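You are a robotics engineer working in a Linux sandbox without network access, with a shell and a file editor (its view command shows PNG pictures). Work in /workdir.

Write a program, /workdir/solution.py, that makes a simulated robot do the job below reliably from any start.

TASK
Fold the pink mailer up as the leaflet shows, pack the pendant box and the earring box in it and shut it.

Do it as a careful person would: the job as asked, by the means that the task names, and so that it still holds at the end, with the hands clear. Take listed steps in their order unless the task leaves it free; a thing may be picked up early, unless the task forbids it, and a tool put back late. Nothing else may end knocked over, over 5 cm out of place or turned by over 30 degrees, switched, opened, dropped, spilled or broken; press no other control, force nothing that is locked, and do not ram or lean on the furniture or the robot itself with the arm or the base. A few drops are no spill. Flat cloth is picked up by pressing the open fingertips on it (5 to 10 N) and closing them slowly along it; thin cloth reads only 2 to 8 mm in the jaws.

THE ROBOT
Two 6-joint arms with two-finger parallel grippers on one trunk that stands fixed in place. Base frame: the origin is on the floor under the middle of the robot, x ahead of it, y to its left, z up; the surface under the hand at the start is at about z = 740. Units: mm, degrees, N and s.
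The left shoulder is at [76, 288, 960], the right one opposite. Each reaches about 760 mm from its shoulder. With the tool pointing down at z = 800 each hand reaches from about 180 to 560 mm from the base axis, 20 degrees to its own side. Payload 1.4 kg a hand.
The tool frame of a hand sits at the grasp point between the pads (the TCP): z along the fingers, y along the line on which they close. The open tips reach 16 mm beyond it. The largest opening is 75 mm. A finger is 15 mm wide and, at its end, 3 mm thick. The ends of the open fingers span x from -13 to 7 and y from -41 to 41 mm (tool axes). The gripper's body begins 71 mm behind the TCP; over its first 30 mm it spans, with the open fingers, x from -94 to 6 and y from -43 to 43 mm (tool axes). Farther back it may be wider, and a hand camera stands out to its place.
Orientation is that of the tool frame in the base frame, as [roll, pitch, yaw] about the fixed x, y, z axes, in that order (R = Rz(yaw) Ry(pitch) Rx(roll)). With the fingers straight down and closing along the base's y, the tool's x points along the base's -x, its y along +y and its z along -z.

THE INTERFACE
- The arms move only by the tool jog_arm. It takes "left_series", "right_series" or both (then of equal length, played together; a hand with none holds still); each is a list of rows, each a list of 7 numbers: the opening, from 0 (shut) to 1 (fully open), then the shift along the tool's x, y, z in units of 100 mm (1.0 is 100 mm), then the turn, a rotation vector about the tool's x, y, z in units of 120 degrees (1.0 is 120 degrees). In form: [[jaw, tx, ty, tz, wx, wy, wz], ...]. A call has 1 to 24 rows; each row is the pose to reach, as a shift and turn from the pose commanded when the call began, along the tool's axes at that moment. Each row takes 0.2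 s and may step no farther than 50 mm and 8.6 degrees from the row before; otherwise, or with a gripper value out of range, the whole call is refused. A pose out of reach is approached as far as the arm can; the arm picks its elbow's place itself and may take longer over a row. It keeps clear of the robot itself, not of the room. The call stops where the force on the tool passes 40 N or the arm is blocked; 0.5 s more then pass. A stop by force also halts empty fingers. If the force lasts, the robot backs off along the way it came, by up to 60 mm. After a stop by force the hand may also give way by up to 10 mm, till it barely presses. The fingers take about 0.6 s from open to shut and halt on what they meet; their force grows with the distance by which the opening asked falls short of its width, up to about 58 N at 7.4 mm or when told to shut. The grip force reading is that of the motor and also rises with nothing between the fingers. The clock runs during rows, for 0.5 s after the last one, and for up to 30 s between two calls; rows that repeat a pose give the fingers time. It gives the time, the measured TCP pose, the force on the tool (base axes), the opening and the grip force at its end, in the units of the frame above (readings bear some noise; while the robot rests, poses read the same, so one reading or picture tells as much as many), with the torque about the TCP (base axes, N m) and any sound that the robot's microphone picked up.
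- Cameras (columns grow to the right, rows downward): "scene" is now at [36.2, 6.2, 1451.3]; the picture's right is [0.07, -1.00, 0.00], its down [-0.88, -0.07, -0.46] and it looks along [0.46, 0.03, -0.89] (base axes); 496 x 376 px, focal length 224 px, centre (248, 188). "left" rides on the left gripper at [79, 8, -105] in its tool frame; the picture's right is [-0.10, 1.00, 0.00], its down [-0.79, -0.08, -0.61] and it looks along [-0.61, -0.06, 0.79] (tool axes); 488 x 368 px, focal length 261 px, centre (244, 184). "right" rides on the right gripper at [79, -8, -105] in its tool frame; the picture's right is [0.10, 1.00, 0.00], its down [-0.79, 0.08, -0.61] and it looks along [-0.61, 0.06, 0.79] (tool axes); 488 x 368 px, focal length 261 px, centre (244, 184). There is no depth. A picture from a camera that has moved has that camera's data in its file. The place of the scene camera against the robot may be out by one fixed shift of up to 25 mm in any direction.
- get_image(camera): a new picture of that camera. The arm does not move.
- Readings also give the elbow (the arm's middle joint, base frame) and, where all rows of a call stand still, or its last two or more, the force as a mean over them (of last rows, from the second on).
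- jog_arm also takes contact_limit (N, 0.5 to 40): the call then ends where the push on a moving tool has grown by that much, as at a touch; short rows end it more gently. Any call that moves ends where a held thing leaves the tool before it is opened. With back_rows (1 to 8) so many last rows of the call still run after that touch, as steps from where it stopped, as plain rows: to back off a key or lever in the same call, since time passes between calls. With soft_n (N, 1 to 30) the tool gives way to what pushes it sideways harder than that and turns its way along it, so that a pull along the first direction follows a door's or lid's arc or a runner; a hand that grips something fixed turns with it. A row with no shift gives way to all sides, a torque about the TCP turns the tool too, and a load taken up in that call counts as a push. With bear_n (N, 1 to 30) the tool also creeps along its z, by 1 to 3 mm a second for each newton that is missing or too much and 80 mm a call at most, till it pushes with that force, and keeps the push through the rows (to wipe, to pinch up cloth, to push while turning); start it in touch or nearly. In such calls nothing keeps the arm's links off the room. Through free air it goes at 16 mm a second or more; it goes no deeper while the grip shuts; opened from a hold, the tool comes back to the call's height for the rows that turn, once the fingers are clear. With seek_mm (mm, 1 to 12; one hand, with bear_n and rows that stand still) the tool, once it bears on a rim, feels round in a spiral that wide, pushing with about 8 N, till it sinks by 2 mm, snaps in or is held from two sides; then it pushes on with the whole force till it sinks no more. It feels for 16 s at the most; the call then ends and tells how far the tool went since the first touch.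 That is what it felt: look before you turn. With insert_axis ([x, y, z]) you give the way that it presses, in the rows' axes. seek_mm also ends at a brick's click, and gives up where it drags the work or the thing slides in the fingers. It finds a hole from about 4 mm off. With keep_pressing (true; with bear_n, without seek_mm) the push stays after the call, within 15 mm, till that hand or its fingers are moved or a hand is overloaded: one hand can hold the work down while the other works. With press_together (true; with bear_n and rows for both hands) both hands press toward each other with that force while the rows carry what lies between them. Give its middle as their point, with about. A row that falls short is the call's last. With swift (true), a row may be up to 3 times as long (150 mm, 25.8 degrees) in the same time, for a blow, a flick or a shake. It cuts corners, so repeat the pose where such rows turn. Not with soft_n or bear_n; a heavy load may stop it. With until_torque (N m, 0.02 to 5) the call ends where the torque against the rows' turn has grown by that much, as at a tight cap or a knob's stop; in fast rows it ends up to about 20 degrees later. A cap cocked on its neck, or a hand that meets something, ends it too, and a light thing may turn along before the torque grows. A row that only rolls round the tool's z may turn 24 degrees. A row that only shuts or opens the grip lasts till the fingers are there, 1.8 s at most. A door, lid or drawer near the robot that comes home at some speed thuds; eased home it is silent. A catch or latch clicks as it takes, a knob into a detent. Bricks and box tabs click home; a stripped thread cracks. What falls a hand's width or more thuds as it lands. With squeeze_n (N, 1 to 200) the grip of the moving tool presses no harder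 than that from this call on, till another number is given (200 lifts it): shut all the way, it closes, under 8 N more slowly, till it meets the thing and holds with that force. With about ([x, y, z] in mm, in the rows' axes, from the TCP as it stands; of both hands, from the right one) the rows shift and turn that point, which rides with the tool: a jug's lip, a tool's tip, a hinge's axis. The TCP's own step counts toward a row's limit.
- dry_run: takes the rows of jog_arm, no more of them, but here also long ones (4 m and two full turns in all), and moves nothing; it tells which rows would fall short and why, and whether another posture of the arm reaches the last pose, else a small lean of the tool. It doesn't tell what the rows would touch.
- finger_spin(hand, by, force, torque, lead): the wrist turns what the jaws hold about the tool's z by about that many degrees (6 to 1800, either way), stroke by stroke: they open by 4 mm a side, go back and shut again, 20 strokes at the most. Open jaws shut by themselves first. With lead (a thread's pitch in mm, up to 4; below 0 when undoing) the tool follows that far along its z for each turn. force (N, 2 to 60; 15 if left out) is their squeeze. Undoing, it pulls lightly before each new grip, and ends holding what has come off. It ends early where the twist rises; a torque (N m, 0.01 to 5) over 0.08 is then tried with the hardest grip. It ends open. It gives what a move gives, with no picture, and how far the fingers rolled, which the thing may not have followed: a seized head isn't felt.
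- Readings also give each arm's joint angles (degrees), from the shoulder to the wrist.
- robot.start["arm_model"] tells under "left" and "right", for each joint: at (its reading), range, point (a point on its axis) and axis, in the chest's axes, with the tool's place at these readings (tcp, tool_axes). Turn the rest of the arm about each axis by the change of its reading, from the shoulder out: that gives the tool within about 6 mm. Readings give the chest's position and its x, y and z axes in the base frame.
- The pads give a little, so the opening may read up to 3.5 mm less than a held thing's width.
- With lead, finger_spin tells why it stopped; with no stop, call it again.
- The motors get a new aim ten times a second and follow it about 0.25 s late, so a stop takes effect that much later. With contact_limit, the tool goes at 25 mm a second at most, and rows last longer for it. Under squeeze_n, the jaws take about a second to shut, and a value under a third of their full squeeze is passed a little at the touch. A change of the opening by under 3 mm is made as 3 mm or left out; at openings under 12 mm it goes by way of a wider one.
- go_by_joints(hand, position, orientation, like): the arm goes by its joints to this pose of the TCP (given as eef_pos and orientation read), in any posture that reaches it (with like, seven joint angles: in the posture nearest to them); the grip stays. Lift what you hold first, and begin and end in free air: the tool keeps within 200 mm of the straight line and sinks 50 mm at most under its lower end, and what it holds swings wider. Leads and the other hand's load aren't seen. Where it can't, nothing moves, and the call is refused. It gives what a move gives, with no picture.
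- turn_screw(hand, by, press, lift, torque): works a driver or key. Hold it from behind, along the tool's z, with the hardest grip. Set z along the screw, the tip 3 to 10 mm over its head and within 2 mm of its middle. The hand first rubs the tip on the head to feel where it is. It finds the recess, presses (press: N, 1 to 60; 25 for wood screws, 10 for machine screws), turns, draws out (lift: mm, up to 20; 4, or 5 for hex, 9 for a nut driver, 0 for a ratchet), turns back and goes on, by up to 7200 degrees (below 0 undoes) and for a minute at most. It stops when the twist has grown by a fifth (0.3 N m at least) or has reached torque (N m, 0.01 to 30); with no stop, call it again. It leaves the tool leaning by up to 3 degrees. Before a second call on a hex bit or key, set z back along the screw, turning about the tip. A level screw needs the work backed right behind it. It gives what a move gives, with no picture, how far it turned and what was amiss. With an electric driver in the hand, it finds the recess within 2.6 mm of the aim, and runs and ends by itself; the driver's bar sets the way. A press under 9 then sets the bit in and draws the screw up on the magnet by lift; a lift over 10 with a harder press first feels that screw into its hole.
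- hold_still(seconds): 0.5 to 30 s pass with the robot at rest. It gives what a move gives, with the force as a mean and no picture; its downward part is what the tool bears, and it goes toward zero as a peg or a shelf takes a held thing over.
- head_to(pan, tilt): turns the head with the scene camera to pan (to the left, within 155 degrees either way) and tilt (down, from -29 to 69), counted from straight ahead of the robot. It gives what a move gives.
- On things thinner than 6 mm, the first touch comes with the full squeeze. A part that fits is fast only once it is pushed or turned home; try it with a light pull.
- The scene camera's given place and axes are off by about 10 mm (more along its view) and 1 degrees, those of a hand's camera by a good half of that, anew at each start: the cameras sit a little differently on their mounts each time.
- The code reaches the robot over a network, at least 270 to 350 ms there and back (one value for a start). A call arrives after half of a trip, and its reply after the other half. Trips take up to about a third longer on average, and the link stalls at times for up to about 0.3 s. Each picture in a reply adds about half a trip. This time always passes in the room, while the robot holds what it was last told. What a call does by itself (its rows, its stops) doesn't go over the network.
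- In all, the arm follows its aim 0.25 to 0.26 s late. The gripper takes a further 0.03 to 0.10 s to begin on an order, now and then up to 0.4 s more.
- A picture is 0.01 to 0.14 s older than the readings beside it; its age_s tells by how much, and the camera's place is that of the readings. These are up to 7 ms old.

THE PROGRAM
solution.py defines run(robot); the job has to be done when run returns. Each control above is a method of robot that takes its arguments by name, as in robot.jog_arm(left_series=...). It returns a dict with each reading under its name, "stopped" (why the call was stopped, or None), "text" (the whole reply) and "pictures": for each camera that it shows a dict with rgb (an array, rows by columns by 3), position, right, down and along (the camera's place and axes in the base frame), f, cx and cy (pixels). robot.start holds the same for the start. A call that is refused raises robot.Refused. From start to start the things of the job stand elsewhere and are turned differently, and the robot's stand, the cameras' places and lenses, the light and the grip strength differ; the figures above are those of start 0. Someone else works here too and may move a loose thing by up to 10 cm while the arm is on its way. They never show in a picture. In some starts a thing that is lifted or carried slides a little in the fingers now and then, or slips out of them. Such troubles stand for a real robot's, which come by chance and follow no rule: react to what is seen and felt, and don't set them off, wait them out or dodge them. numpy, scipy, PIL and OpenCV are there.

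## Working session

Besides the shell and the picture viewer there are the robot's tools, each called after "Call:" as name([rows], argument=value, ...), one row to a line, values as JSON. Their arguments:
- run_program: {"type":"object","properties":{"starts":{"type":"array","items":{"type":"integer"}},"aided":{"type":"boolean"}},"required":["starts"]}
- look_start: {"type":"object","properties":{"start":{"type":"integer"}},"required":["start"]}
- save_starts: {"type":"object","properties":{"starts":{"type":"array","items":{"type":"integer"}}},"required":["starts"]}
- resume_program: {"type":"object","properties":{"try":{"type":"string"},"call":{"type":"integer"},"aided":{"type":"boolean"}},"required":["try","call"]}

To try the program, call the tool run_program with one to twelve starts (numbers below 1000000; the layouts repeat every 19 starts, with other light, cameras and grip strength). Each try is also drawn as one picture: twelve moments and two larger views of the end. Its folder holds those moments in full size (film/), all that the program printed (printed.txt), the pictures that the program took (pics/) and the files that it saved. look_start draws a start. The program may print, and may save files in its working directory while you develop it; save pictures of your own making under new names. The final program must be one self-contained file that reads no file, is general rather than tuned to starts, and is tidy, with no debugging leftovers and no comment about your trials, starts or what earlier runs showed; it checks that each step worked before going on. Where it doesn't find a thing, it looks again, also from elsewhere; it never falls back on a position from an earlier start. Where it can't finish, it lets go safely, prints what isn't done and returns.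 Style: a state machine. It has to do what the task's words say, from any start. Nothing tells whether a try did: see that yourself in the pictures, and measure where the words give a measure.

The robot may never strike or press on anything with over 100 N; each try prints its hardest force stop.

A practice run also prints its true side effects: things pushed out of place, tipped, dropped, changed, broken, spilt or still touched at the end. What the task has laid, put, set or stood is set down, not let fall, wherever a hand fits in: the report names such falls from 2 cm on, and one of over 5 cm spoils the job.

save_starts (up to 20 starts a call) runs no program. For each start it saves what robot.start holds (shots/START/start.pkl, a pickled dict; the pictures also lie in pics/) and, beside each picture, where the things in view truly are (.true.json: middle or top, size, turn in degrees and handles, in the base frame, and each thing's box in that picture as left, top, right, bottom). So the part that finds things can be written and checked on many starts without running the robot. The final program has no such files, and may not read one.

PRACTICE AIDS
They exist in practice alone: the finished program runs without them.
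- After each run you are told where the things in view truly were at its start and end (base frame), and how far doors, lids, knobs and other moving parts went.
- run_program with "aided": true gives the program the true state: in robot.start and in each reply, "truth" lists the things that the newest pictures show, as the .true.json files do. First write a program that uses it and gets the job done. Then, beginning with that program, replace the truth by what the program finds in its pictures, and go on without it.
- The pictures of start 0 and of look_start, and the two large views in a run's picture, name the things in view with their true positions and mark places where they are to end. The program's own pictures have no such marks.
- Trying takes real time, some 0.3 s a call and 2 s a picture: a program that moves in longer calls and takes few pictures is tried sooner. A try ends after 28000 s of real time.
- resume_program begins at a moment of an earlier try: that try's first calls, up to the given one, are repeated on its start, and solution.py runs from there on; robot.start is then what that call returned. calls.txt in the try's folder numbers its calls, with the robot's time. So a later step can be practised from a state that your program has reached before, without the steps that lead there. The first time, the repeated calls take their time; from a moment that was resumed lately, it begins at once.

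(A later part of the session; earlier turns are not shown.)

```bash
cd /workdir; cat src/g_strokes.py src/h_holds.py
```

```text
# ---------------------------------------------------------------- planning strokes

FINGER = 3.0    # thickness of a fingertip
ELASTIC = 13.0  # a crease springs back fully from this angle
MOST_COST = 150


def lacking(have, need):
    """Cost of having less room than is wanted."""
    return 10 * (np.maximum(need - have, 0) / need) ** 2 + 20 * np.maximum(-have, 0) / need


def standing(mailer, but=()):
    """The card that stands clear of the table."""
    card = mailer.outline([name for name in PANELS if name not in but] + ["base"])
    return card[card[:, 2] > TABLE + 2 * CARD]


@dataclass
class Mark:
    """One moment of a stroke: how the mailer stands, where the fingertip is and how it pushes."""
    mailer: Mailer
    place: np.ndarray
    way: np.ndarray
    force: float = 0.0
    gap: float = 0.0  # how far the fingers keep from the card

    def ahead(self, gap=10):
        return replace(self, place=self.place - gap * self.way, force=0, gap=gap)


class Strokes(Watch):
    """Chooses how to hold a hand so that only its fingertips touch the card, and pushes panels over."""

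    def postures(self, hand, places, axes, points):
        tips = places - np.einsum("...ij,...j->...i", axes, np.asarray(points, float))
        return self.arms[hand].posture(self.mailer.world(tips), self.mailer.axes @ axes)

    def cost(self, hand, postures, jaw, force, mailer, touched, others=None):
        """How cramped each posture is, among the card, the other things, and the balls `others` or the other arm."""
        arm, other, chain = self.arms[hand], self.arms[OTHER[hand]], Chain(hand, postures)
        others = other.outline(other.q, other.jaw) if others is None else others
        push = chain.torques(chain.tcp + chain.axes @ TIP, force @ self.mailer.axes.T)
        commands, untouched = postures + (1 / STIFFNESS + FLEX) * push, standing(mailer, touched)
        cost = 3 * lacking(np.minimum(joint_margin(postures), joint_margin(commands) + 5), 16)
        cost += lacking(arm.headroom(postures, jaw)[1], 20)
        cost += lacking(np.min(arm.clearance(postures, jaw, np.concatenate([ROBOT_BODY, *self.things.values()])), 0), 30)
        cost += lacking(np.min(arm.clearance(postures, jaw, others), 0) - 25, 40)
        cost += lacking(arm.clearance(postures, jaw, mailer.outline())[1], 26)
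        if len(untouched):
            cost += lacking(arm.clearance(postures, jaw, untouched)[0], 14)
        if np.any(force):
            cost += 3 * lacking(np.min(arm.clearance(commands, jaw, ROBOT_BODY), 0), 15)
            cost += 5 * (norm(Chain(hand, commands).tcp - chain.tcp) / MOST_LEAD) ** 4
        return cost

    def best(self, hand, options, touched=(), others=None, bias=0):
        """Of several lists of aims, the one that leaves the most room."""
        costs = np.zeros((len(options), len(options[0])))
        for k, aims in enumerate(zip(*options)):
            places, axes, points, jaws, forces = (np.array([getattr(aim, key) for aim in aims], float)
                                                  for key in ("place", "axes", "point", "jaw", "force"))
            postures = self.postures(hand, places, axes, points)
            able = (joint_margin(postures) > 3) & np.isfinite(costs).all(1)
            costs[~able, k] = np.inf
            if able.any():
                costs[able, k] = self.cost(hand, postures[able], jaws.max(), forces[able],
                                           self.mailer.folded(aims[0].folds), touched, others)
        chosen = np.argmin(costs.sum(1) + bias)
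        self.accept(hand, costs[chosen], options[chosen])
        return options[chosen]

    def accept(self, hand, costs, aims):
        if max(costs) > MOST_COST:
            raise Trouble(f"the {hand} hand has no room for its stroke")

    def plan(self, hand, marks, touched):
        """Aims with which the shut fingers push the touched panels through the marks."""
        arm, steps = self.arms[hand], []
        for mark in marks:
            points = corner(POSES, mark.way)
            able = joint_margin(self.postures(hand, mark.place, POSES, points)) > 4
            if not able.any():
                raise Trouble(f"the {hand} hand cannot reach the {touched[0]}")
            axes, points, back, pushed = POSES[able], points[able], np.full(able.sum(), 40.0), mark.mailer.outline(touched)
            for _ in range(7):
                postures = self.postures(hand, mark.place - back[:, None] * mark.way, axes, points)
                back = np.clip(back - arm.clearance(postures, 0, pushed)[0] + .7 * mark.gap, 0, 40)
            postures = self.postures(hand, mark.place - back[:, None] * mark.way, axes, points)
            cost = self.cost(hand, postures, 0, mark.force * mark.way, mark.mailer, touched)
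            cost += (back / 8) ** 2 + lacking(arm.headroom(postures, 0)[0], 4) + 1e3 * (joint_margin(postures) < 3)
            kept = np.argsort(cost)[:500]
            steps.append([values[kept] for values in (cost, postures, axes, points, back)])
        total, links = steps[0][0], []
        for before, after in zip(steps, steps[1:]):
            change = after[1][:, None] - before[1]
            ways = total + dot(change, change) / 300
            links.append(ways.argmin(1))
            total = ways.min(1) + after[0]
        chosen = [total.argmin()]
        for link in links[::-1]:
            chosen.insert(0, link[chosen[0]])
        aims = [Aim(mark.place - back[k] * mark.way, axes[k], 0, mark.force * mark.way, points[k])
                for mark, (_, _, axes, points, back), k in zip(marks, steps, chosen)]
        self.accept(hand, [step[0][k] for step, k in zip(steps, chosen)], aims)
        return aims

    def swept(self, hand, aims):
        return np.concatenate([self.arms[hand].outline(self.posture(hand, aim), aim.jaw) for aim in aims])

    def mark_on(self, name, angle, point, moment=0, panel=None, way=1, folds=None):
        """The mark for folding a crease further (`way` 1) or back (-1) to an angle, by a point of the flat blank."""
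        mailer = self.mailer.folded({**(folds or {}), name: angle})
        axes, shift = mailer.frames[panel or name]
        radius = (vec(*point, 0) - PANELS[name].hinge) @ PANELS[name].outward
        bent = np.clip(way * (angle - self.mailer.folds[name]) / ELASTIC, 0, 1)
        return Mark(mailer, shift + axes @ vec(*point, CARD * (way < 0)), way * axes[:, 2], bent * moment / radius)

    def riding(self, aim, name, before, after):
        """Where an aim that rides on a panel comes to when the folds change."""
        (a, p), (b, q) = (self.mailer.folded(folds).frames[name] for folds in (before, after))
        return replace(aim, place=b @ a.T @ (aim.place - p) + q, axes=b @ a.T @ aim.axes, folds=after)

    def carried(self, aim, goal):
        """Where an aim that rides with the mailer comes to when the mailer goes to `goal`."""
        spin = self.mailer.axes.T @ goal.axes
        return replace(aim, place=self.mailer.local(goal.world(aim.place)), axes=spin @ aim.axes, force=spin @ aim.force)

    def approach(self, hand, *aims, within=2.0):
        """Travels to the first aim, checks from there where the mailer is, and comes to rest at the last."""
        self.travel(hand, aims[0])
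        self.glance(hand)
        self.move(**{hand: aims[-1:]})
        self.settle(hand, within)

    def push(self, hand, marks, touched, rest):
        """Pushes a panel through the marks, and lets it spring back. At the mark `rest` it has left the fingers."""
        aims = self.plan(hand, marks, touched)
        self.approach(hand, aims[0], within=2.5)
        self.move(step=7, **{hand: aims[1:]})
        back = aims[-2:rest:-1] + [aims[rest].moved(-8 * marks[rest].way)]
        self.move(step=14, **{hand: [aim.slack() for aim in back]})


# ---------------------------------------------------------------- holding and moving the mailer

def side_wall(side):
    return [f"{side} {name}" for name in ("outer wall", "wall top", "inner wall")]


def ears(side):
    return [f"{side} back ear", f"{side} front ear"]


WALL_MIDDLE = 84.5       # Y of the middle of a rolled side wall
WALL_TOP = 66.0
DOUBLE_WALL = (6, 13.5)  # what the jaws read on a side wall that is latched


@dataclass
class Hold:
    hand: str
    kind: str            # "pin", "clasp", "wall" or "rim"
    force: np.ndarray
    way_out: np.ndarray


class Holds(Strokes):
    """Ways in which one hand keeps the mailer still for the other, and in which the mailer is moved."""

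    def __init__(self, robot):
        super().__init__(robot)
        self.holds = {}

    def holding(self, hand):
        return self.holds[hand].kind if hand in self.holds else None

    def bear_down(self, hand, aim, kind, force, way_out):
        self.holds[hand] = Hold(hand, kind, force, way_out)
        self.move(least=3, **{hand: [aim.pushing(-3 * EZ), aim.pushing(force)]})

    def release(self, hand):
        """Lets go of the mailer, if this hand holds it."""
        hold = self.holds.pop(hand, None)
        if hold:
            aim = self.now(hand)
            self.move(least=3, **{hand: [aim.pushing(hold.force / 6), aim]})
            if hold.kind != "pin":
                self.grip(hand, 25)
            self.move(**{hand: [aim.moved(hold.way_out, jaw=self.arms[hand].jaw)]})

    def clear(self, *hands):
        for hand in hands:
            self.release(hand)
            self.park(hand)

    def pin(self, hand, places, stroke, folds):
        """Presses the flat card on the table with shut fingers, clear of the other hand's stroke and of these folds."""
        poses = POSES[::3][POSES[::3, 2, 2] < -cos(47)]
        options = [[Aim(vec(*place, CARD), axes, 0, -20 * EZ, corner(axes, -EZ), state) for state in ({}, *folds)]
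                   for place in places for axes in poses]
        aim = self.best(hand, options, others=self.swept(OTHER[hand], stroke),
                        bias=np.tile(16 * (1 + poses[:, 2, 2]), len(places)))[0].slack()
        self.approach(hand, aim.moved(25 * EZ), aim.moved(3 * EZ))
        self.bear_down(hand, aim, "pin", -20 * EZ, 25 * EZ)

    def clasp(self, hand):
        """Draws the half-raised front wall upright between the jaws, and presses its foot on the table."""
        s, options = SIDE[hand], []
        for y, lean, camera in itertools.product((25, 35, 45), (0, 10, 20, 30, 40), (90, -90)):
            axes = turn(-3 * EY) @ tool(camera, lean, 90 * s)
            options.append([Aim(vec(x, s * y, CARD), axes, jaw,
                                point=corner(axes, -EZ) * EX + np.sign(axes[0, 1]) * jaw / 2 * EY)
                            for x, jaw in ((-48, 66), (-51, 3))])
        middle = balls(self.mailer.world(sheet(vec(-100, 0, 60), 200 * EX, 200 * EZ, 20)), -10)
        wide, shut = self.best(hand, options, ["front wall"], middle)
        self.approach(hand, wide.moved(70 * EZ), wide.moved(5 * EZ))
        self.move(least=3, **{hand: [wide.pushing(-4 * EZ)]})
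        self.move(step=2.5, **{hand: [shut.pushing(-4 * EZ)]})
        self.grip(hand, 0, 40)
        self.bear_down(hand, replace(shut, jaw=0), "clasp", -16 * EZ, 70 * EZ)

    def take_wall(self, hand):
        """Grips the latched side wall on the hand's own side, and presses it on the table."""
        options = [[Aim(vec(x, SIDE[hand] * WALL_MIDDLE, 40), tool(camera, lean, 180), 30, -12 * EZ)]
                   for x in (-20, -10, 0) for lean in (10, 20, 30, 40) for camera in (180, 0)]
        aim = self.best(hand, options, side_wall(hand) + ears(hand))[0].slack()
        self.approach(hand, aim.drawn_back(45))
        self.move(**{hand: [aim]})
        self.settle(hand, 1.5)
        if not DOUBLE_WALL[0] < self.grip(hand, 0) < DOUBLE_WALL[1]:
            raise Trouble(f"the {hand} hand has missed its wall")
        self.bear_down(hand, replace(aim, jaw=0), "wall", -12 * EZ, 70 * EZ)

    def take_rim(self, hand):
        """Sets the slightly open jaws on the outer edge of a side wall, out of the lid's way."""
        s, jaw, force, options = SIDE[hand], 10, vec(0, -3 * SIDE[hand], -16), []
        for lean, x in itertools.product((52, 58), (-15, 0)):
            axes = tool(180, lean, 90 * s)
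            options.append([Aim(vec(x, s * (89.5 - jaw * cos(lean)), WALL_TOP), axes, jaw, force,
                                vec(2, np.sign(axes[2, 1]) * jaw / 2, 0))])
        aim = self.best(hand, options, PANELS)[0].slack()
        self.approach(hand, aim.moved((0, 22 * s, 10)), aim.moved((0, 10 * s, 4)), within=1.2)
        self.move(step=4, least=3, **{hand: [aim.moved((0, -3 * s, 4))]})
        self.bear_down(hand, aim.moved(-3 * s * EY), "rim", force, vec(0, 30 * s, 30))

    # -- moving the mailer

    def gap(self, mailer, names=None):
        """How far the mailer keeps from the other things."""
        things = np.concatenate([thing for name, thing in self.things.items() if not names or name in names] + [ROBOT_BODY])
        return (cKDTree(mailer.outline()[:, :3]).query(things[:, :3])[0] - things[:, 3]).min()

    def course(self, goal):
        """Poses by which the mailer gets to `goal`, turning early or late so as to keep off the other things."""
        start, end = np.array([[m.x, m.y, wrap(m.yaw)] for m in (self.mailer, goal)])
        share = np.linspace(0, 1, 9)[1:, None]
        courses = [[Mailer(*pose, self.mailer.folds) for pose in start + (end - start) * share ** np.array(haste)]
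                   for haste in ((1, 1, 1), (1, 1, 2), (1, 1, .6), (2, .7, 2), (.7, 2, 2))]
        return max(courses, key=lambda course: min(15, *map(self.gap, course)))

    def carry(self, goal, clamp=5, press=3):
        """Clamps the blank between both hands, by a flat edge on either side, and slides it over the table."""
        course, spots = self.course(goal), {"back ear": (78, 135), "inner wall": (0, WALL_END), "front ear": (-78, 135)}
        flat = {name: spot for name, spot in spots.items()
                if all(self.mailer.place(f"{side} {name}", vec(spot[0], s * spot[1], 0))[2] < 2 for side, s in SIDE.items())}
        aims = self.clamping(list(flat.values()), course)

        def both(make):
            return {hand: make(aims[hand], s) for hand, s in SIDE.items()}

        def along(aim, s):
            path = [self.carried(aim.pushing((0, -s * clamp, -press)), pose) for pose in course]
            way = path[-1].place - aim.place
            return [a.pushing(a.force + .9 * press * way / max(norm(way), 20)) for a in path]

        for hand, s in SIDE.items():
            self.travel(hand, aims[hand].moved((0, 12 * s, 30)))
        self.glance("right")
        self.move(step=6, **both(lambda a, s: [a.moved(12 * s * EY, force=-press * EZ)]))
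        self.move(step=3, least=4, **both(lambda a, s: [a.pushing((0, -s * force, -press)) for force in (3, clamp + 1)]))
        self.move(step=8, **both(along))
        self.mailer = course[-1]
        self.move(step=8, least=3, **both(lambda a, s: [a.moved(12 * s * EY, force=-EZ), a.moved((0, 24 * s, 8)),
                                                        a.moved((0, 28 * s, 50))]))

    def clamping(self, spots, course):
        """For each hand, the aim at the pair of edges by which both can best follow the course."""
        choices = []
        for spot, hand in itertools.product(spots, SIDE):
            s, tilts = SIDE[hand], np.arange(0, 45, 5)
            aims = [Aim(vec(spot[0], s * (spot[1] + 1.5), 0), turn(-tilt * EY) @ tool(180, 11, 90 * s),
                        point=(7.5 * min(1, tilt / 10), 0, 0)) for tilt in tilts]
            costs = .06 * tilts
            for ridden in zip(*([aim.moved(14 * s * EY), self.carried(aim, course[3]), self.carried(aim, course[-1])]
                                for aim in aims)):
                postures = np.array([self.posture(hand, aim) for aim in ridden])
                costs = costs + self.cost(hand, postures, 0, 0 * EZ, Mailer(0, 0, 0), PANELS, ROBOT_BODY)
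                costs[joint_margin(postures) < 3] = np.inf
            choices.append((costs.min(), aims[costs.argmin()]))
        left, right = min(zip(choices[::2], choices[1::2]), key=lambda pair: pair[0][0] + pair[1][0])
        self.accept("left", [left[0]], [left[1]])
        self.accept("right", [right[0]], [right[1]])
        return {"left": left[1], "right": right[1]}

    def drag(self, hand, goal):
        """Lifts the mailer a little with the hand that grips it, and sets it down at `goal`."""
        aim, course = self.now(hand), self.course(goal)
        self.move(least=3, **{hand: [aim, aim.moved(10 * EZ)]})
        self.move(**{hand: [self.carried(aim.moved(10 * EZ), pose) for pose in course[1::2]]})
        self.mailer = course[-1]
        self.move(least=3, **{hand: [aim, aim.pushing(self.holds[hand].force)]})
```

```bash
cd /workdir; cat src/i_folds.py
```

```text
# ---------------------------------------------------------------- the folds

class Folds(Holds):
    """The strokes that fold the mailer. Each is done by one hand, while the other holds if need be."""

    # -- getting under the flat card

    def hook(self, hand, edge, azimuth, angle=30, press=20):
        """One fingertip pins the card behind a crease while the other draws the panel's edge up."""
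        out, axis, half = heading(azimuth), heading(azimuth + 90), 37.0

        def aim(axes, swing=0, width=half, force=0, share=1.0, jaw=None):
            way = np.sign(axes[:, 1] @ out)
            pin = corner(axes, -EZ) * EX - way * width * EY
            point, axes = pin + way * width * (1 - share) * EY, turn(-swing * axis) @ axes
            place = vec(*edge, CARD) - 2 * half * out + axes @ (point - pin)
            return Aim(place, axes, 2 * width if jaw is None else jaw, -force * EZ, point)

        ways = list(itertools.product(range(-30, 31, 10), (90, -90)))
        starts = [turn(2.4 * axis) @ turn(tilt * out) @ tool(azimuth + side) for tilt, side in ways]
        axes = self.best(hand, [[aim(axes, swing, force=press) for swing in (0, angle)] for axes in starts],
                         bias=[(tilt / 15) ** 2 for tilt, _ in ways])[0].axes
        feeler = aim(axes, -2, share=-1).moved(2.6 * EZ)
        self.approach(hand, feeler.moved(7 * out + 30 * EZ), feeler.moved(7 * out + 3 * EZ), within=1.2)
        self.move(least=3, **{hand: [feeler.moved(7 * out, force=-2.5 * EZ), feeler.moved(-3 * out, force=-2.5 * (EZ + out))]})
        shift = (self.where(hand, feeler.point) - feeler.place) * [1, 1, 0]
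        self.move(least=2, **{hand: [aim(axes, force=force, share=share).moved(shift)
                                     for force, share in ((press / 2, .2), (press, .6))]})
        width = min(half, (self.grip(hand, 0, 7) or 70) / 2)
        self.move(step=24, **{hand: [aim(axes, swing, width, press, jaw=0).moved(shift) for swing in (0, angle)]})
        self.grip(hand, OPEN)
        self.move(**{hand: [aim(axes, .6 * angle).moved(shift), aim(axes, .5 * angle).moved(shift + 45 * EZ)]})

    def scoop(self, name, edge, depth, axes):
        """Aims that slip one finger under a panel's raised edge, tilt the panel and close on it."""
        jaw, edge, out, folds = 24, vec(*edge, 0), PANELS[name].outward, {name: 40}
        lower = corner(axes, -EZ) * EX - np.sign(axes[2, 1]) * jaw / 2 * EY
        held = self.mailer.folded(folds).place(name, edge - depth * out + CARD / 2 * EZ)
        aim = Aim(edge + 7 * out + FINGER * abs(axes[2, 1]) * EZ, axes, jaw, point=lower)
        return [aim, aim.moved(-13 * out + 1.5 * EZ), Aim(held, axes, jaw, EZ - out, lower, folds),
                Aim(held, axes, CARD + 2, EZ - out, lower * EX, folds)]

    def lift(self, hand, name, edge, depth, wall, grips, force, squeeze, pins):
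        """Slips under a hooked panel, grips it and swings it up with its wall.

        The best of the `grips` is taken: a skew at the start, and how far the card turns between the pads after that.
        """
        options = []
        for skew, twist in grips:
            aims = self.scoop(name, edge, depth, tool(180, 50, 90 * SIDE[hand]) @ turn(skew * EY))
            for angle, share in ((13, 1), (30, 1), (50, 1), (70, 1), (96, 1), (70, 0), (50, 0)):
                folds = {**aims[3].folds, wall: angle, **({"lid": 6} if wall == "back wall" else {})}
                aim = self.riding(aims[3], name, aims[3].folds, folds)
                aims.append(replace(aim, jaw=0, axes=aim.axes @ turn(twist * angle / 90 * EY),
                                    force=share * force * self.mailer.folded(folds).frames[name][0][:, 2]))
            options.append(aims)
        aims = self.best(hand, options, [name])
        self.pin(OTHER[hand], pins, aims[2::2], [{wall: 60}, {wall: 98}])
        self.approach(hand, aims[0].moved(25 * EZ), aims[0].moved(5 * EZ), within=1.2)
        self.move(least=4, **{hand: [aims[0].moved(-3 * EZ, force=-1.5 * EZ)]})
        shift = (self.where(hand, aims[0].point) - aims[0].place) * EZ
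        self.move(least=2, **{hand: [aims[0].moved(shift + 2 * EZ)]})
        self.settle(hand, 1)
        self.move(step=4, least=2, **{hand: [aim.moved(shift) for aim in aims[1:4]]})
        self.grip(hand, 0, squeeze)
        self.move(step=10, **{hand: aims[4:]})
        self.move(least=3, **{hand: [replace(aims[-1], jaw=40), aims[-1].drawn_back(50, jaw=40)]})

    # -- the back and front walls

    def lift_back_wall(self):
        self.lift("left", "left lid wing", (180, 131.3), 25, "back wall",
                  itertools.product((-35, -25, -15, -5), (30, 45, 60, 75)), 2, 5, list(itertools.product((-50, -35), (-45, -20, 0))))

    def lift_front_wall(self):
        self.lift("right", "right front ear", (-104, -130), 35, "front wall",
                  itertools.product((-30, -15, 0), (-30, -45, -60, -75)), 4, 20, list(itertools.product((-5, 5), (45, 20, 0))))

    def push_back_wall(self, hand, deep):
        """Pushes the back wall and lid over from behind; `deep`, so far that the wall stays upright afterwards."""
        s, start = SIDE[hand], self.mailer.folds["back wall"]

        def mark(angle, folds=None):
            point = np.interp(angle, (63, 75, 95, 115), (170, 150, 128, 109)), np.interp(angle, (63, 95, 115), (65, 42, 25))
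            moment = np.interp(angle, (130, 150, 165), (140, 800, 950))
            return self.mark_on("back wall", angle, (point[0], s * point[1]), moment, folds=folds)

        angles = [*np.linspace(start + 15, 130, max(2, int((135 - start) / 17))), *((145, 158, 168) if deep else (137,))]
        marks = [mark(start).ahead()] + [mark(angle) for angle in angles]
        splayed = {f"{side} back ear": -42 for side in SIDE} if deep else {}
        out = [mark(angle, splayed) for angle in ((135, 112, 100) if deep else (115, 95, 78))]
        aims = self.plan(hand, marks + out[:2] + [out[2].ahead(25)], ["lid", "back wall", f"{hand} lid wing", f"{hand} back ear"])
        aims, out = aims[:-3], aims[-3:]
        self.pin(OTHER[hand], [(x, -s * y) for x, y in ((-10, 143), (10, 143))] + [(0, -s * 180)] * (not deep),
                 aims, [m.mailer.folds for m in marks[-4::3]])
        self.approach(hand, aims[0], within=2.5)
        self.move(step=7, **{hand: aims[1:-2]})
        for _ in range(3):
            self.move(step=5, **{hand: [aims[-2], aims[-1].moved(5 * marks[-1].mailer.frames["back wall"][0][:, 0])]})
            if not deep or (self.where(hand, aims[-1].point) - aims[-1].place)[2] < 5:
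                break
            self.move(step=8, **{hand: [aims[-4].pushing(2 * marks[-4].way)]})
        self.move(**{hand: [aim.slack() for aim in aims[-2:-1] + out]})

    def nudge_back_wall(self, hand):
        """Sets the back wall upright again, so that its ear lies within the side wall."""
        point = (104, SIDE[hand] * 62)
        marks = [self.mark_on("back wall", min(self.mailer.folds["back wall"], 88), point).ahead(12),
                 replace(self.mark_on("back wall", 94, point), force=1.5)]
        self.push(hand, marks, ["back wall", f"{hand} back ear"], 0)

    def fold_ear(self, hand, ear):
        start, point = self.mailer.folds[ear], (75 if "back" in ear else -82, SIDE[hand] * 124)
        angles = np.linspace(start + 15, 166, int((166 - start) / 17))
        marks = [self.mark_on(ear, start, point).ahead()] + [self.mark_on(ear, angle, point, 45) for angle in angles]
        self.push(hand, marks, [ear], np.sum(angles < 92))

    def open_wing(self, hand):
        """Pushes a lid wing back flat, out of the way of the ear and the side wall."""
        wing = f"{hand} lid wing"
        start, point = self.mailer.folds[wing], (182, SIDE[hand] * 120)
        marks = [self.mark_on(wing, angle, point, 70, way=-1) for angle in (start, start - 15, -15, -35, -50)]
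        self.push(hand, [marks[0].ahead()] + marks[1:], [wing], 1)

    # -- the side walls

    def on_side_wall(self, side, x, outer, rolled, radius, lean, out, jaw, force, finger):
        """An aim with the inner face of one finger on the inner wall, `radius` mm from its crease."""
        s, folds = SIDE[side], dict(zip(side_wall(side), (outer, rolled / 2, rolled / 2)))
        axes, shift = self.mailer.folded(folds).frames[f"{side} inner wall"]
        return Aim(shift + axes @ vec(x, s * (INNER_HINGE + radius), 0), turn(-s * out * EX) @ tool(180, lean, 180), jaw,
                   force * axes[:, 2], vec(2, finger * s * jaw / 2, 0), folds)

    def raise_side_wall(self, hand):
        """While the other hand lifts the mailer a little, slips a finger under the side wall, and then raises it."""
        other, options = OTHER[hand], []
        for x, lean in itertools.product((-10, 0), (20, 26, 32, 38)):
            under = self.on_side_wall(hand, x, 0, 0, 46, 0, 52, 44, 0, 1).moved(8 * EZ)
            stages = ((12, 22, 0, 52), (30, 24, .3, 50), (50, 24, .6, 44), (70, 24, 1, 36), (90, 26, 1, 30), (90, 55, 1, 26))
            options.append([under.moved(28 * SIDE[hand] * EY), under]
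                           + [self.on_side_wall(hand, x, outer, rolled, 44, share * lean, out, 26, .8, 1)
                              for outer, rolled, share, out in stages])
        aims = self.best(hand, options, side_wall(hand) + ears(hand))
        self.approach(hand, aims[0].moved(20 * EZ), aims[0])
        held = self.now(other)
        self.move(least=3, **{other: [held, held.moved(22 * EZ)]})
        self.settle(other, 2)
        self.move(step=8, **{hand: aims[1:2]})
        self.move(least=3, **{other: [held, held.pushing(self.holds[other].force)]})
        self.move(step=10, **{hand: aims[2:]})
        self.move(**{hand: [aim.slack() for aim in (aims[-2], aims[-3], aims[-3].drawn_back(45))]})

    def roll_side_wall(self, hand):
        """Rolls the inner wall over the ears between the open jaws, and squeezes its tabs into their slots."""
        s, names, options = SIDE[hand], side_wall(hand), []
        outer, top, inner = (self.mailer.folds[name] for name in names)
        rolled, done = min(top + inner, 50), dict.fromkeys(names, 90)
        stages = ((min(outer, 70) - 12, rolled, 20, 0), (min(outer, 70) + 10, rolled, 20, .8), (90, rolled + 12, 15, 1),
                  (90, 65, 8, 1.7), (90, 90, 0, 2), (90, 112, 0, 2), (90, 135, 0, 2))
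        for x, lean in itertools.product((-10, 0, 8), (30, 36, 42)):
            options.append([self.on_side_wall(hand, x, a, b, 42, lean, out, 74, force, -1) for a, b, out, force in stages]
                           + [Aim(vec(x, s * WALL_MIDDLE, 32), tool(180, lean, 180), 70, point=2 * EX, folds=done)])
        aims = self.best(hand, options, names + ears(hand))
        self.approach(hand, aims[0], within=3)
        self.move(step=8, **{hand: aims[1:5]})
        self.move(step=6, **{hand: aims[5:]})
        self.grip(hand, 0, 16)
        self.grip(hand, 56)
        low = Aim(aims[-1].place * [1, 1, 0] + 12 * EZ, aims[-1].axes, 56)
        self.move(step=5, **{hand: [low.pushing(-3 * EZ)]})
        width = self.grip(hand, 0, 40)
        self.grip(hand, 30 if width < DOUBLE_WALL[1] else 70)
        self.move(**{hand: [low.drawn_back(75, jaw=self.arms[hand].jaw)]})
        if not DOUBLE_WALL[0] < width < DOUBLE_WALL[1]:
            raise Trouble(f"the {hand} inner wall has not gone home")
        top = Aim(vec(0, s * WALL_MIDDLE, WALL_TOP + 1), low.axes, 3, point=corner(low.axes, -EZ) * EX)
        self.move(least=3, **{hand: [top.moved(10 * EZ)]})
        self.settle(hand, 2)
        self.move(least=3, **{hand: [top.pushing(-3 * EZ), top.pushing(-12 * EZ), top, top.moved(15 * EZ)]})

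    # -- the lid

    def fold_tuck_flap(self, hand):
        """Grips the tuck flap from the side, and folds it over while it pulls the lid back against it."""
        s, name, depth, options = SIDE[hand], "tuck flap", 26, []
        axes, shift = self.mailer.frames[name]
        start = np.array([self.mailer.folds["lid"], self.mailer.folds[name]])
        stages = [(*(start + share * ((-33, 138) - start)), 4.5 * min(1, .3 + 1.5 * share))
                  for share in np.linspace(0, 1, 10)[1:]] + [(-20, 95, 1.5), (-10, 58, 0)]
        for skew, flip in itertools.product((0, 8, 16, 24, 32), (1, -1)):
            y, z = flip * EZ, vec(-sin(skew), -s * cos(skew), 0)
            aim = Aim(shift + axes @ vec(TUCK_HINGE + 33, s * (72.8 - depth), CARD / 2),
                      axes @ np.column_stack([np.cross(y, z), y, z]), 30)
            options.append([aim.drawn_back(depth + 20), aim] + [
                replace(self.riding(aim, name, {}, {"lid": lid, name: tuck}), jaw=0,
                        force=-force * self.mailer.folded({"lid": lid}).frames["lid"][0][:, 2]) for lid, tuck, force in stages])
        aims = self.best(hand, options, [name])
        self.approach(hand, aims[0])
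        self.move(step=8, **{hand: aims[1:2]})
        self.grip(hand, 0)
        self.move(**{hand: aims[2:]})
        self.move(least=3, **{hand: [replace(aims[-1], jaw=30), aims[-1].drawn_back(depth + 25, jaw=30)]})

    def fold_wing(self, hand):
        """Folds a lid wing over with one finger, and then pinches it flat on the lid to set its crease."""
        s, wing, options = SIDE[hand], f"{hand} lid wing", []
        start, lid = min(self.mailer.folds[wing], 60), self.mailer.folds["lid"]
        stages = [(start - 28, 0, 0), (start, 0, 0)] + [
            (angle, 1.8 + .4 * (angle > 100), np.interp(angle, (42, 125), (6, -2))) for angle in np.linspace(start + 20, 125, 6)]
        for lean, camera, spin in itertools.product((38, 46, 54, 62, 70, 78), (-90, 90), (0, -15, 15)):
            axes, aims = turn(spin * s * EZ) @ tool(camera, lean, 90 * s), []
            for angle, force, give in stages:
                mark = self.mark_on(wing, angle, (168, s * (WING_HINGE + 40)), folds={"lid": lid + give})
                jaw = 74 if angle < 120 else 66
                point = vec(2, -np.sign(axes[0, 1]) * (jaw / 2 + np.interp(angle, (0, 60, 110), (6, 2, 0))), 0)
                aims.append(Aim(mark.place, axes, jaw, force * mark.way, point))
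            pinch = Aim(self.mailer.place("lid", (166, s * 46, 4)), tool(camera, lean, 90 * s), 50, point=2 * EX)
            options.append(aims + [pinch, replace(pinch, jaw=6)])
        aims = self.best(hand, options, [wing, "lid"])[:-1]
        self.approach(hand, aims[0], within=2.5)
        self.drive(hand, aims[1:6])
        self.drive(hand, aims[6:])
        self.grip(hand, 0, 20)
        self.move(least=2, **{hand: [replace(aims[-1], jaw=0)]})
        self.grip(hand, 66)
        self.move(step=8, **{hand: [aim.slack() for aim in aims[-2:-5:-1] + [aims[-4].drawn_back(50)]]})

    def press_lid(self, hand, angle, force):
        start, point = self.mailer.folds["lid"], (205, SIDE[hand] * 10)
        angles = np.linspace(min(start + 13, angle - 3), angle, 4)
        marks = [self.mark_on("lid", start, point).ahead(12)] + [self.mark_on("lid", a, point, 190) for a in angles]
        self.push(hand, marks[:-1] + [replace(marks[-1], force=force)], ["lid", "tuck flap"], 1)

    def tuck_in(self, hand):
        """Spans the lid and the tuck flap with the jaws, bends the flap in and lowers it behind the front wall."""
        s, lid, tuck, options = SIDE[hand], self.mailer.folds["lid"], self.mailer.folds["tuck flap"], []
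        level = max(lid + 3, 86 - tuck / 2)
        for camera, lean, y in itertools.product((90, -90), (0, 12, 24, 36), (0, 20 * s)):
            def span(lid, tuck, behind, press, push):
                folds = {"lid": lid, "tuck flap": tuck}
                mailer = self.mailer.folded(folds)
                back, front = mailer.place("lid", (TUCK_HINGE - behind, y, 0)), mailer.place("tuck flap", (TUCK_HINGE + 30, y, 0))
                slope = turn(-atan2(back[2] - front[2], back[0] - front[0]) * EY)
                axes, force = slope @ tool(camera, lean, 90 * s), mailer.frames["lid"][0] @ vec(-push, 0, press)
                return Aim((back + front) / 2, axes, norm(back - front), force, corner(axes, slope @ -EZ) * EX, folds)

            first = span(level, tuck + 5, 44, 1, 0)
            point = first.point - np.sign(first.axes[0, 1]) * first.jaw / 2 * EY
            onto = [replace(first.slack(), place=self.mailer.folded({"lid": a}).place("tuck flap", (TUCK_HINGE + 30, y, 0)),
                            point=point, folds={}) for a in (lid - 12, lid)]
            options.append(onto + [first, span((level + 50) / 2, 88, 37, .5, 2), span(49, 124, 30, 0, 2.5),
                                   span(58, 124, 30, 1.2, 2), span(70, 124, 30, 1.6, 1)])
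        aims = self.best(hand, options, ["lid", "tuck flap"])
        self.approach(hand, aims[0])
        self.move(step=6, **{hand: aims[1:3]})
        self.grip(hand, aims[2].jaw, 15)
        for aim in aims[3:]:
            self.move(step=3, least=5, **{hand: [aim]})
        self.move(least=4, **{hand: [replace(aims[-1], jaw=aims[-1].jaw + 20)]})
        self.move(step=8, **{hand: [aims[-1].slack().drawn_back(45, jaw=aims[-1].jaw + 20)]})
```

```bash
cd /workdir; cat src/j_pack.py src/k_job.py src/z_run.py
```

```text
# ---------------------------------------------------------------- packing

SLOTS = {"pendant box": (6, 29), "earring box": (6, -34)}  # where the boxes go, in the mailer's frame
BOX_SQUEEZE = 20


class Packing(Folds):
    """Finds the boxes, and lays them in the mailer."""

    def __init__(self, robot):
        super().__init__(robot)
        self.packed = set()
        self.cargo = None  # the hand that carries a box, the box's name, and the aims at which it is taken and put

    def floor_at(self, point):
        if (np.abs(self.mailer.local(point)[:2]) < (HALF_LENGTH, HALF_WIDTH)).all():
            return CARD
        return SIZES["board"][2] if "board" in self.blocks and self.blocks["board"].bears(point) else 0

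    def pick_out(self, view, block, reach):
        """Notes the box, if the view shows it within `reach` mm of this place."""
        block, score = find_block(view, block, reach)
        if score > 1.1:
            self.note(find_block(view, replace(block, floor=self.floor_at(block.centre)), 12)[0])
        return score > 1.1

    def look_down(self, hand, block, reach):
        arm = self.arms[hand]
        postures = self.viewpoints(hand, block.centre, (200, 260), POSES[::2])
        sight = arm.camera(postures)[0] - block.centre
        slant = atan2(norm(sight[:, :2]), sight[:, 2])
        self.swing(hand, postures[np.argmin(np.maximum(slant, 10) + norm((postures - arm.q) * EFFORT) / 15)], arm.jaw)
        return self.pick_out(self.view(hand), block, reach)

    def find_box(self, hand, name):
        """Looks for a box where it was last seen, in the mailer, and then all over the table."""
        if name in self.blocks and self.look_down(hand, self.blocks[name], 120):
            return
        if self.look_down(hand, Block(name, self.mailer.x, self.mailer.y, 0, CARD), 80):
            return
        self.park(hand)
        for pan, tilt in HEAD_POSES[1:] + HEAD_POSES[:1]:
            self.robot.head_to(pan=pan, tilt=tilt)
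            if self.pick_out(self.view("scene"), Block(name, 420, 0, 0, 0), 380) and self.look_down(hand, self.blocks[name], 60):
                return
        raise Trouble(f"the {name} is nowhere in sight")

    def in_its_slot(self, name):
        block = self.blocks[name]
        corners = self.mailer.local(Mailer(block.x, block.y, block.yaw).world(block.face(0, 100)))
        return norm(corners.mean(0)[:2] - SLOTS[name]) < 20 and (np.abs(corners[:, :2]) < (HALF_LENGTH, 80)).all()

    def take_box(self, hand, name):
        self.find_box(hand, name)
        if self.in_its_slot(name):
            return self.packed.add(name)
        block, (width, length, _), options = self.blocks[name], SIZES[name], []
        centre = self.mailer.local(block.centre) * [1, 1, 0] + (block.floor + 3.5) * EZ
        for yaw, lean in itertools.product(range(90, 450, 90 if width == length else 180), (26, 32, 38, 44)):
            axes, spin = tool(180, lean, 180), turn((block.yaw + yaw - self.mailer.yaw) * EZ)
            point = corner(axes, -EZ) * EX
            put = Aim(vec(*SLOTS[name], CARD + 3.5) - 5 * EX, axes, width + 4, point=point)
            options.append([Aim(centre - 5 * spin[:, 0], spin @ axes, OPEN, point=point), put.moved(80 * EZ), put])
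        things, self.things = self.things, {key: thing for key, thing in self.things.items() if key not in (name, "board")}
        try:
            take, _, put = self.best(hand, options)
        finally:
            self.things = things
        self.travel(hand, take.moved(50 * EZ))
        if not self.pick_out(self.view(hand), block, 20) or norm(self.blocks[name].centre - block.centre) > 8:
            raise Trouble(f"the {name} is not where it was")
        take = take.moved((self.blocks[name].centre - block.centre) @ self.mailer.axes * [1, 1, 0])
        self.move(**{hand: [take.moved(22 * EZ)]})
        self.settle(hand, 1.5)
        self.move(step=6, **{hand: [take]})
        self.settle(hand, 1.5)
        self.grip(hand, 0, BOX_SQUEEZE)
        self.cargo, self.arms[hand].load = (hand, name, take.tip(self.mailer), put), 50
        del self.things[name]
        self.check_cargo()
        self.move(step=8, **{hand: [take.moved(40 * EZ if block.floor != CARD else 85 * EZ, jaw=0)]})
        self.check_cargo()

    def check_cargo(self):
        hand, name = self.cargo[:2]
        if abs(self.arms[hand].opening - SIZES[name][0] + 1) > 4:
            self.cargo, self.arms[hand].load = None, 0
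            self.grip(hand, OPEN)
            raise Trouble(f"the {name} is not in the jaws")

    def put_box(self, hand):
        _, name, _, put = self.cargo
        held = replace(put, jaw=0)
        self.travel(hand, held.moved((-26, 0, 125)))
        self.check_cargo()
        self.move(**{hand: [held.moved(80 * EZ)]})
        self.glance(hand)
        self.move(**{hand: [held.moved(80 * EZ)]})
        self.settle(hand, 1.5)
        self.check_cargo()
        self.move(step=8, **{hand: [held.moved(8 * EZ)]})
        self.settle(hand, 1.5)
        self.move(least=3, **{hand: [held.pushing(-2 * EZ)]})
        self.cargo, self.arms[hand].load = None, 0
        self.note(Block(name, *self.mailer.world(vec(*SLOTS[name], 0))[:2], self.mailer.yaw + 90, CARD))
        self.grip(hand, put.jaw + 2)
        self.move(step=8, **{hand: [put.moved(80 * EZ, jaw=put.jaw + 2)]})

    def put_box_back(self):
        hand, _, (tip, axes), _ = self.cargo
        aim = Aim(self.mailer.local(tip), self.mailer.axes.T @ axes)
        self.travel(hand, aim.moved(70 * EZ))
        self.move(step=8, **{hand: [aim]})
        self.cargo, self.arms[hand].load = None, 0
        self.grip(hand, OPEN)
        self.move(**{hand: [aim.moved(50 * EZ, jaw=OPEN)]})


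# ---------------------------------------------------------------- the state machine

MOST_ATTEMPTS = 5
# Where the mailer is worked on: x, y, the least depth from the table's edge and the least distance from the board.
NEAR, FAR, MIDDLE, LAST = (295, 240, 60, 262), (410, 240, 115, 282), (370, 130, 75, 120), (425, 110, 80, 110)


@dataclass
class State:
    name: str
    hand: str                                    # the hand that acts
    act: Callable
    outcome: dict = field(default_factory=dict)  # how the creases that it changes should stand afterwards
    alone: bool = False                          # the other hand has to let go first
    checked: bool = True                         # a look follows
    lets_go: bool = True                         # the hand that acts has to let go first


class Job(Packing):
    """Goes from state to state. Which one is due follows from what was last seen and felt, so a failed one recurs."""

    def __init__(self, robot):
        super().__init__(robot)
        self.calibrated = self.creased = self.finished = False
        self.squeezed = set()  # the sides on which the jaws have felt the wall go home
        self.attempts = Counter()
        self.unsure, self.last_hand = None, "left"

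    def run(self):
        while state := next(self.agenda(), None):
            self.attempts[state.name] += 1
            if self.attempts[state.name] > MOST_ATTEMPTS:
                return self.give_up(state)
            try:
                self.perform(state)
            except (Trouble, self.robot.Refused) as trouble:
                self.recover(state, trouble)
        print("The mailer is folded, packed and shut.")

    def perform(self, state):
        if state.checked:
            self.last_hand = state.hand
            self.unsure = {name: (min(angle, self.mailer.folds[name]) - 12, max(angle, self.mailer.folds[name]) + 12)
                           for name, angle in state.outcome.items() if name not in self.fixed}
        if self.calibrated and (state.alone or not self.holding(OTHER[state.hand])):
            self.clear(OTHER[state.hand])
        if state.lets_go:
            self.release(state.hand)
        state.act()
        self.mailer = self.mailer.folded(state.outcome)

    def recover(self, state, trouble):
        """Draws the hands that hold nothing out of the card, and checks where the mailer is."""
        print(f"Could not {state.name}: {trouble}.")
        for hand, arm in self.arms.items():
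            with suppress(Trouble, self.robot.Refused):
                if self.mailer and not (self.holding(hand) or arm.load):
                    self.withdraw(hand)
        if self.calibrated:
            self.unsure = self.unsure or {}
            self.relocate()

    def withdraw(self, hand):
        arm = self.arms[hand]
        if self.room(hand, arm.q[None], arm.opening, self.obstacles(hand))[0] < 12:
            aim = self.now(hand)
            self.move(least=2, **{hand: [aim]})
            self.grip(hand, min(OPEN, arm.opening + 16) if arm.opening > 2 else 0)
            self.move(step=8, **{hand: [aim.drawn_back(45, jaw=arm.jaw).moved(10 * EZ)]})

    def give_up(self, state):
        for step in [self.put_box_back] * bool(self.cargo) + [partial(self.clear, hand) for hand in SIDE]:
            with suppress(Trouble, self.robot.Refused):
                step()
        left = [f"the {name} is not packed" for name in SLOTS if name not in self.packed] + ["the mailer is not shut"]
        print(f"Gave up trying to {state.name}; {', '.join(left)}.")

    # -- which state is due

    def agenda(self):
        """The states that remain, in their order. Only the first is acted on before the list is drawn up anew."""
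        if not self.calibrated:
            yield State("survey the table", "left", self.prepare, checked=False)
        if self.unsure is not None:
            hand = OTHER[self.last_hand] if self.holding(self.last_hand) else self.last_hand
            yield State("see how the mailer stands", hand, partial(self.inspect, hand), checked=False)
        if not self.creased:
            yield from self.end_walls()
        for side in ("right", "left"):
            if not self.latched(side):
                yield from self.side(side)
        if len(self.packed) < len(SLOTS):
            yield from self.boxes()
        if self.mailer.folds["lid"] < 86 or not self.tucked():
            yield from self.lid()
        if self.holds:
            hand = next(iter(self.holds))
            yield State("let go", hand, partial(self.release, hand), {"lid": 90})
        if not self.finished:
            yield State("stand clear", "left", self.finish, checked=False)

    def end_walls(self):
        folds = self.mailer.folds
        if folds["back wall"] < 62:
            yield from self.placed(NEAR)
            if folds["back wall"] < 28:
                if folds["left lid wing"] < 6:
                    yield State("hook the left lid wing", "left", partial(self.hook, "left", (180, 131.3), 90),
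                                {"left lid wing": 11}, True)
                yield State("lift the back wall", "left", self.lift_back_wall,
                            {"back wall": 48, "lid": 0, "left lid wing": 18}, True)
            yield State("push the back wall up", "left", partial(self.push_back_wall, "left", False), {"back wall": 73}, True)
        yield from self.placed(FAR)
        if folds["front wall"] < 28:
            if folds["right front ear"] < 6:
                yield State("hook the right front ear", "left", partial(self.hook, "left", (-80, -135), -90),
                            {"right front ear": 11}, True)
            yield State("lift the front wall", "right", self.lift_front_wall,
                        {"front wall": 47, "right front ear": 18}, True)
        yield State("crease the back wall", "left", self.crease_back_wall,
                    {"back wall": 94, "lid": 0, "left back ear": -40, "right back ear": -40}, True)

    def side(self, side):
        folds, other = self.mailer.folds, OTHER[side]
        if self.latched(other):
            yield from self.held(other, "wall")
        elif self.holding(other) != "clasp" or folds["front wall"] < 78:
            if folds[f"{side} outer wall"] < 5:
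                yield from self.placed(FAR)
            yield State("clasp the front wall", other, partial(self.clasp, other), {"front wall": 89}, True)
        if folds[f"{side} outer wall"] < 28:
            if folds[f"{side} lid wing"] > 8:
                yield State(f"open the {side} lid wing", side, partial(self.open_wing, side), {f"{side} lid wing": -5})
            for ear in ears(side):
                if folds[ear] < 78:
                    yield State(f"fold the {ear} in", side, partial(self.fold_ear, side, ear),
                                {ear: 86, "back wall": folds["back wall"]})
            if not self.latched(other) and folds["back wall"] < 88:
                yield State("set the back wall upright", side, partial(self.nudge_back_wall, side), {"back wall": 92})
            if self.latched(other):
                yield from self.placed(MIDDLE)
            yield State(f"raise the {side} wall", side, partial(self.raise_side_wall, side),
                        dict(zip(side_wall(side), (46, 11, 11))))
        yield State(f"roll the {side} wall", side, partial(self.latch, side), dict.fromkeys(side_wall(side), 90))

    def boxes(self):
        if self.cargo:
            yield State(f"put the {self.cargo[1]} in", self.cargo[0], partial(self.put_box, self.cargo[0]), {}, True, False)
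        if not self.packed:
            yield from self.placed(LAST)
        for name in SLOTS:
            if name not in self.packed:
                hand = "left" if name in self.blocks and self.blocks[name].y > self.mailer.y + 90 else "right"
                yield State(f"pack the {name}", hand, partial(self.take_box, hand, name), {}, True, False)

    def lid(self):
        folds = self.mailer.folds
        if not self.holds:
            yield from self.placed(LAST)
        if not self.tucked() and (folds["tuck flap"] < 50 or folds["right lid wing"] < 83):
            yield from self.held("left", "wall")
            if folds["tuck flap"] < 50:
                yield State("fold the tuck flap", "right", partial(self.fold_tuck_flap, "right"), {"lid": -4, "tuck flap": 57})
            yield State("fold the right lid wing", "right", partial(self.fold_wing, "right"),
                        {"lid": folds["lid"], "right lid wing": 92})
        yield from self.held("right", "rim")
        if not self.tucked():
            if folds["left lid wing"] < 83:
                yield State("fold the left lid wing", "left", partial(self.fold_wing, "left"),
                            {"lid": folds["lid"], "left lid wing": 92})
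            if folds["lid"] < 38:
                yield State("lower the lid", "left", partial(self.press_lid, "left", 84, 1.9), {"lid": 46})
            yield State("tuck the flap in", "left", partial(self.tuck_in, "left"), {"lid": 63, "tuck flap": 104})
        yield State("press the lid shut", "left", partial(self.press_lid, "left", 91, 8), {"lid": 90, "tuck flap": 90})

    def held(self, hand, kind):
        if self.holding(hand) != kind:
            take = self.take_wall if kind == "wall" else self.take_rim
            yield State(f"hold the {hand} {kind}", hand, partial(take, hand), {}, self.holding(OTHER[hand]) != "clasp", False)

    def placed(self, station):
        goal = self.station(*station)
        if norm(goal.origin - self.mailer.origin) > 20 or abs(wrap(self.mailer.yaw)) > 5:
            name, sides = f"move the mailer to {station[:2]}", [side for side in ("right", "left") if self.latched(side)]
            if sides:
                hand = next((side for side in sides if self.holding(side) == "wall"), sides[-(self.mailer.y > 120)])
                yield from self.held(hand, "wall")
                yield State(name, hand, partial(self.drag, hand, goal), alone=True, lets_go=False)
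            yield State(name, "left", partial(self.carry, goal), {}, True)

    def station(self, x, y, depth, beside):
        """The mailer at the place nearest to (x, y) that is well on the table, and clear of the board and leaflet."""
        reach = [thing[:, 1].max() for name, thing in self.things.items() if name != "leaflet" and name not in self.packed]
        goal = Mailer(max(x, self.front_edge + depth), max(y, min(max(reach, default=0) + beside, y + 50)), 0, self.mailer.folds)
        return next((near for near in (replace(goal, x=goal.x - back) for back in range(0, 45, 5))
                     if self.gap(near, ["leaflet"]) > 8), goal)

    def latched(self, side):
        return side in self.squeezed and min(self.mailer.folds[name] for name in side_wall(side)) > 72

    def tucked(self):
        """Left to itself the flap springs far back, so only behind the front wall does it stay bent in."""
        return self.mailer.folds["lid"] > 56 and self.mailer.folds["tuck flap"] > 80

    # -- actions

    def prepare(self):
        self.survey()
        self.calibrate()
        self.calibrated = True

    def inspect(self, hand):
        self.look(hand, self.unsure)
        self.unsure, self.attempts["see how the mailer stands"] = None, 0
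        for side in filter(self.latched, SIDE):
            self.fixed.update(side_wall(side) + ears(side))
        if all(map(self.latched, SIDE)):
            self.fixed.update(("front wall", "back wall"))
        self.mailer = self.mailer.folded(dict.fromkeys(self.fixed, 90))

    def crease_back_wall(self):
        self.push_back_wall("left", True)
        self.creased = True

    def latch(self, side):
        self.roll_side_wall(side)
        self.squeezed.add(side)

    def finish(self):
        self.clear(*SIDE)
        self.finished = True


def run(robot):
    Job(robot).run()
```

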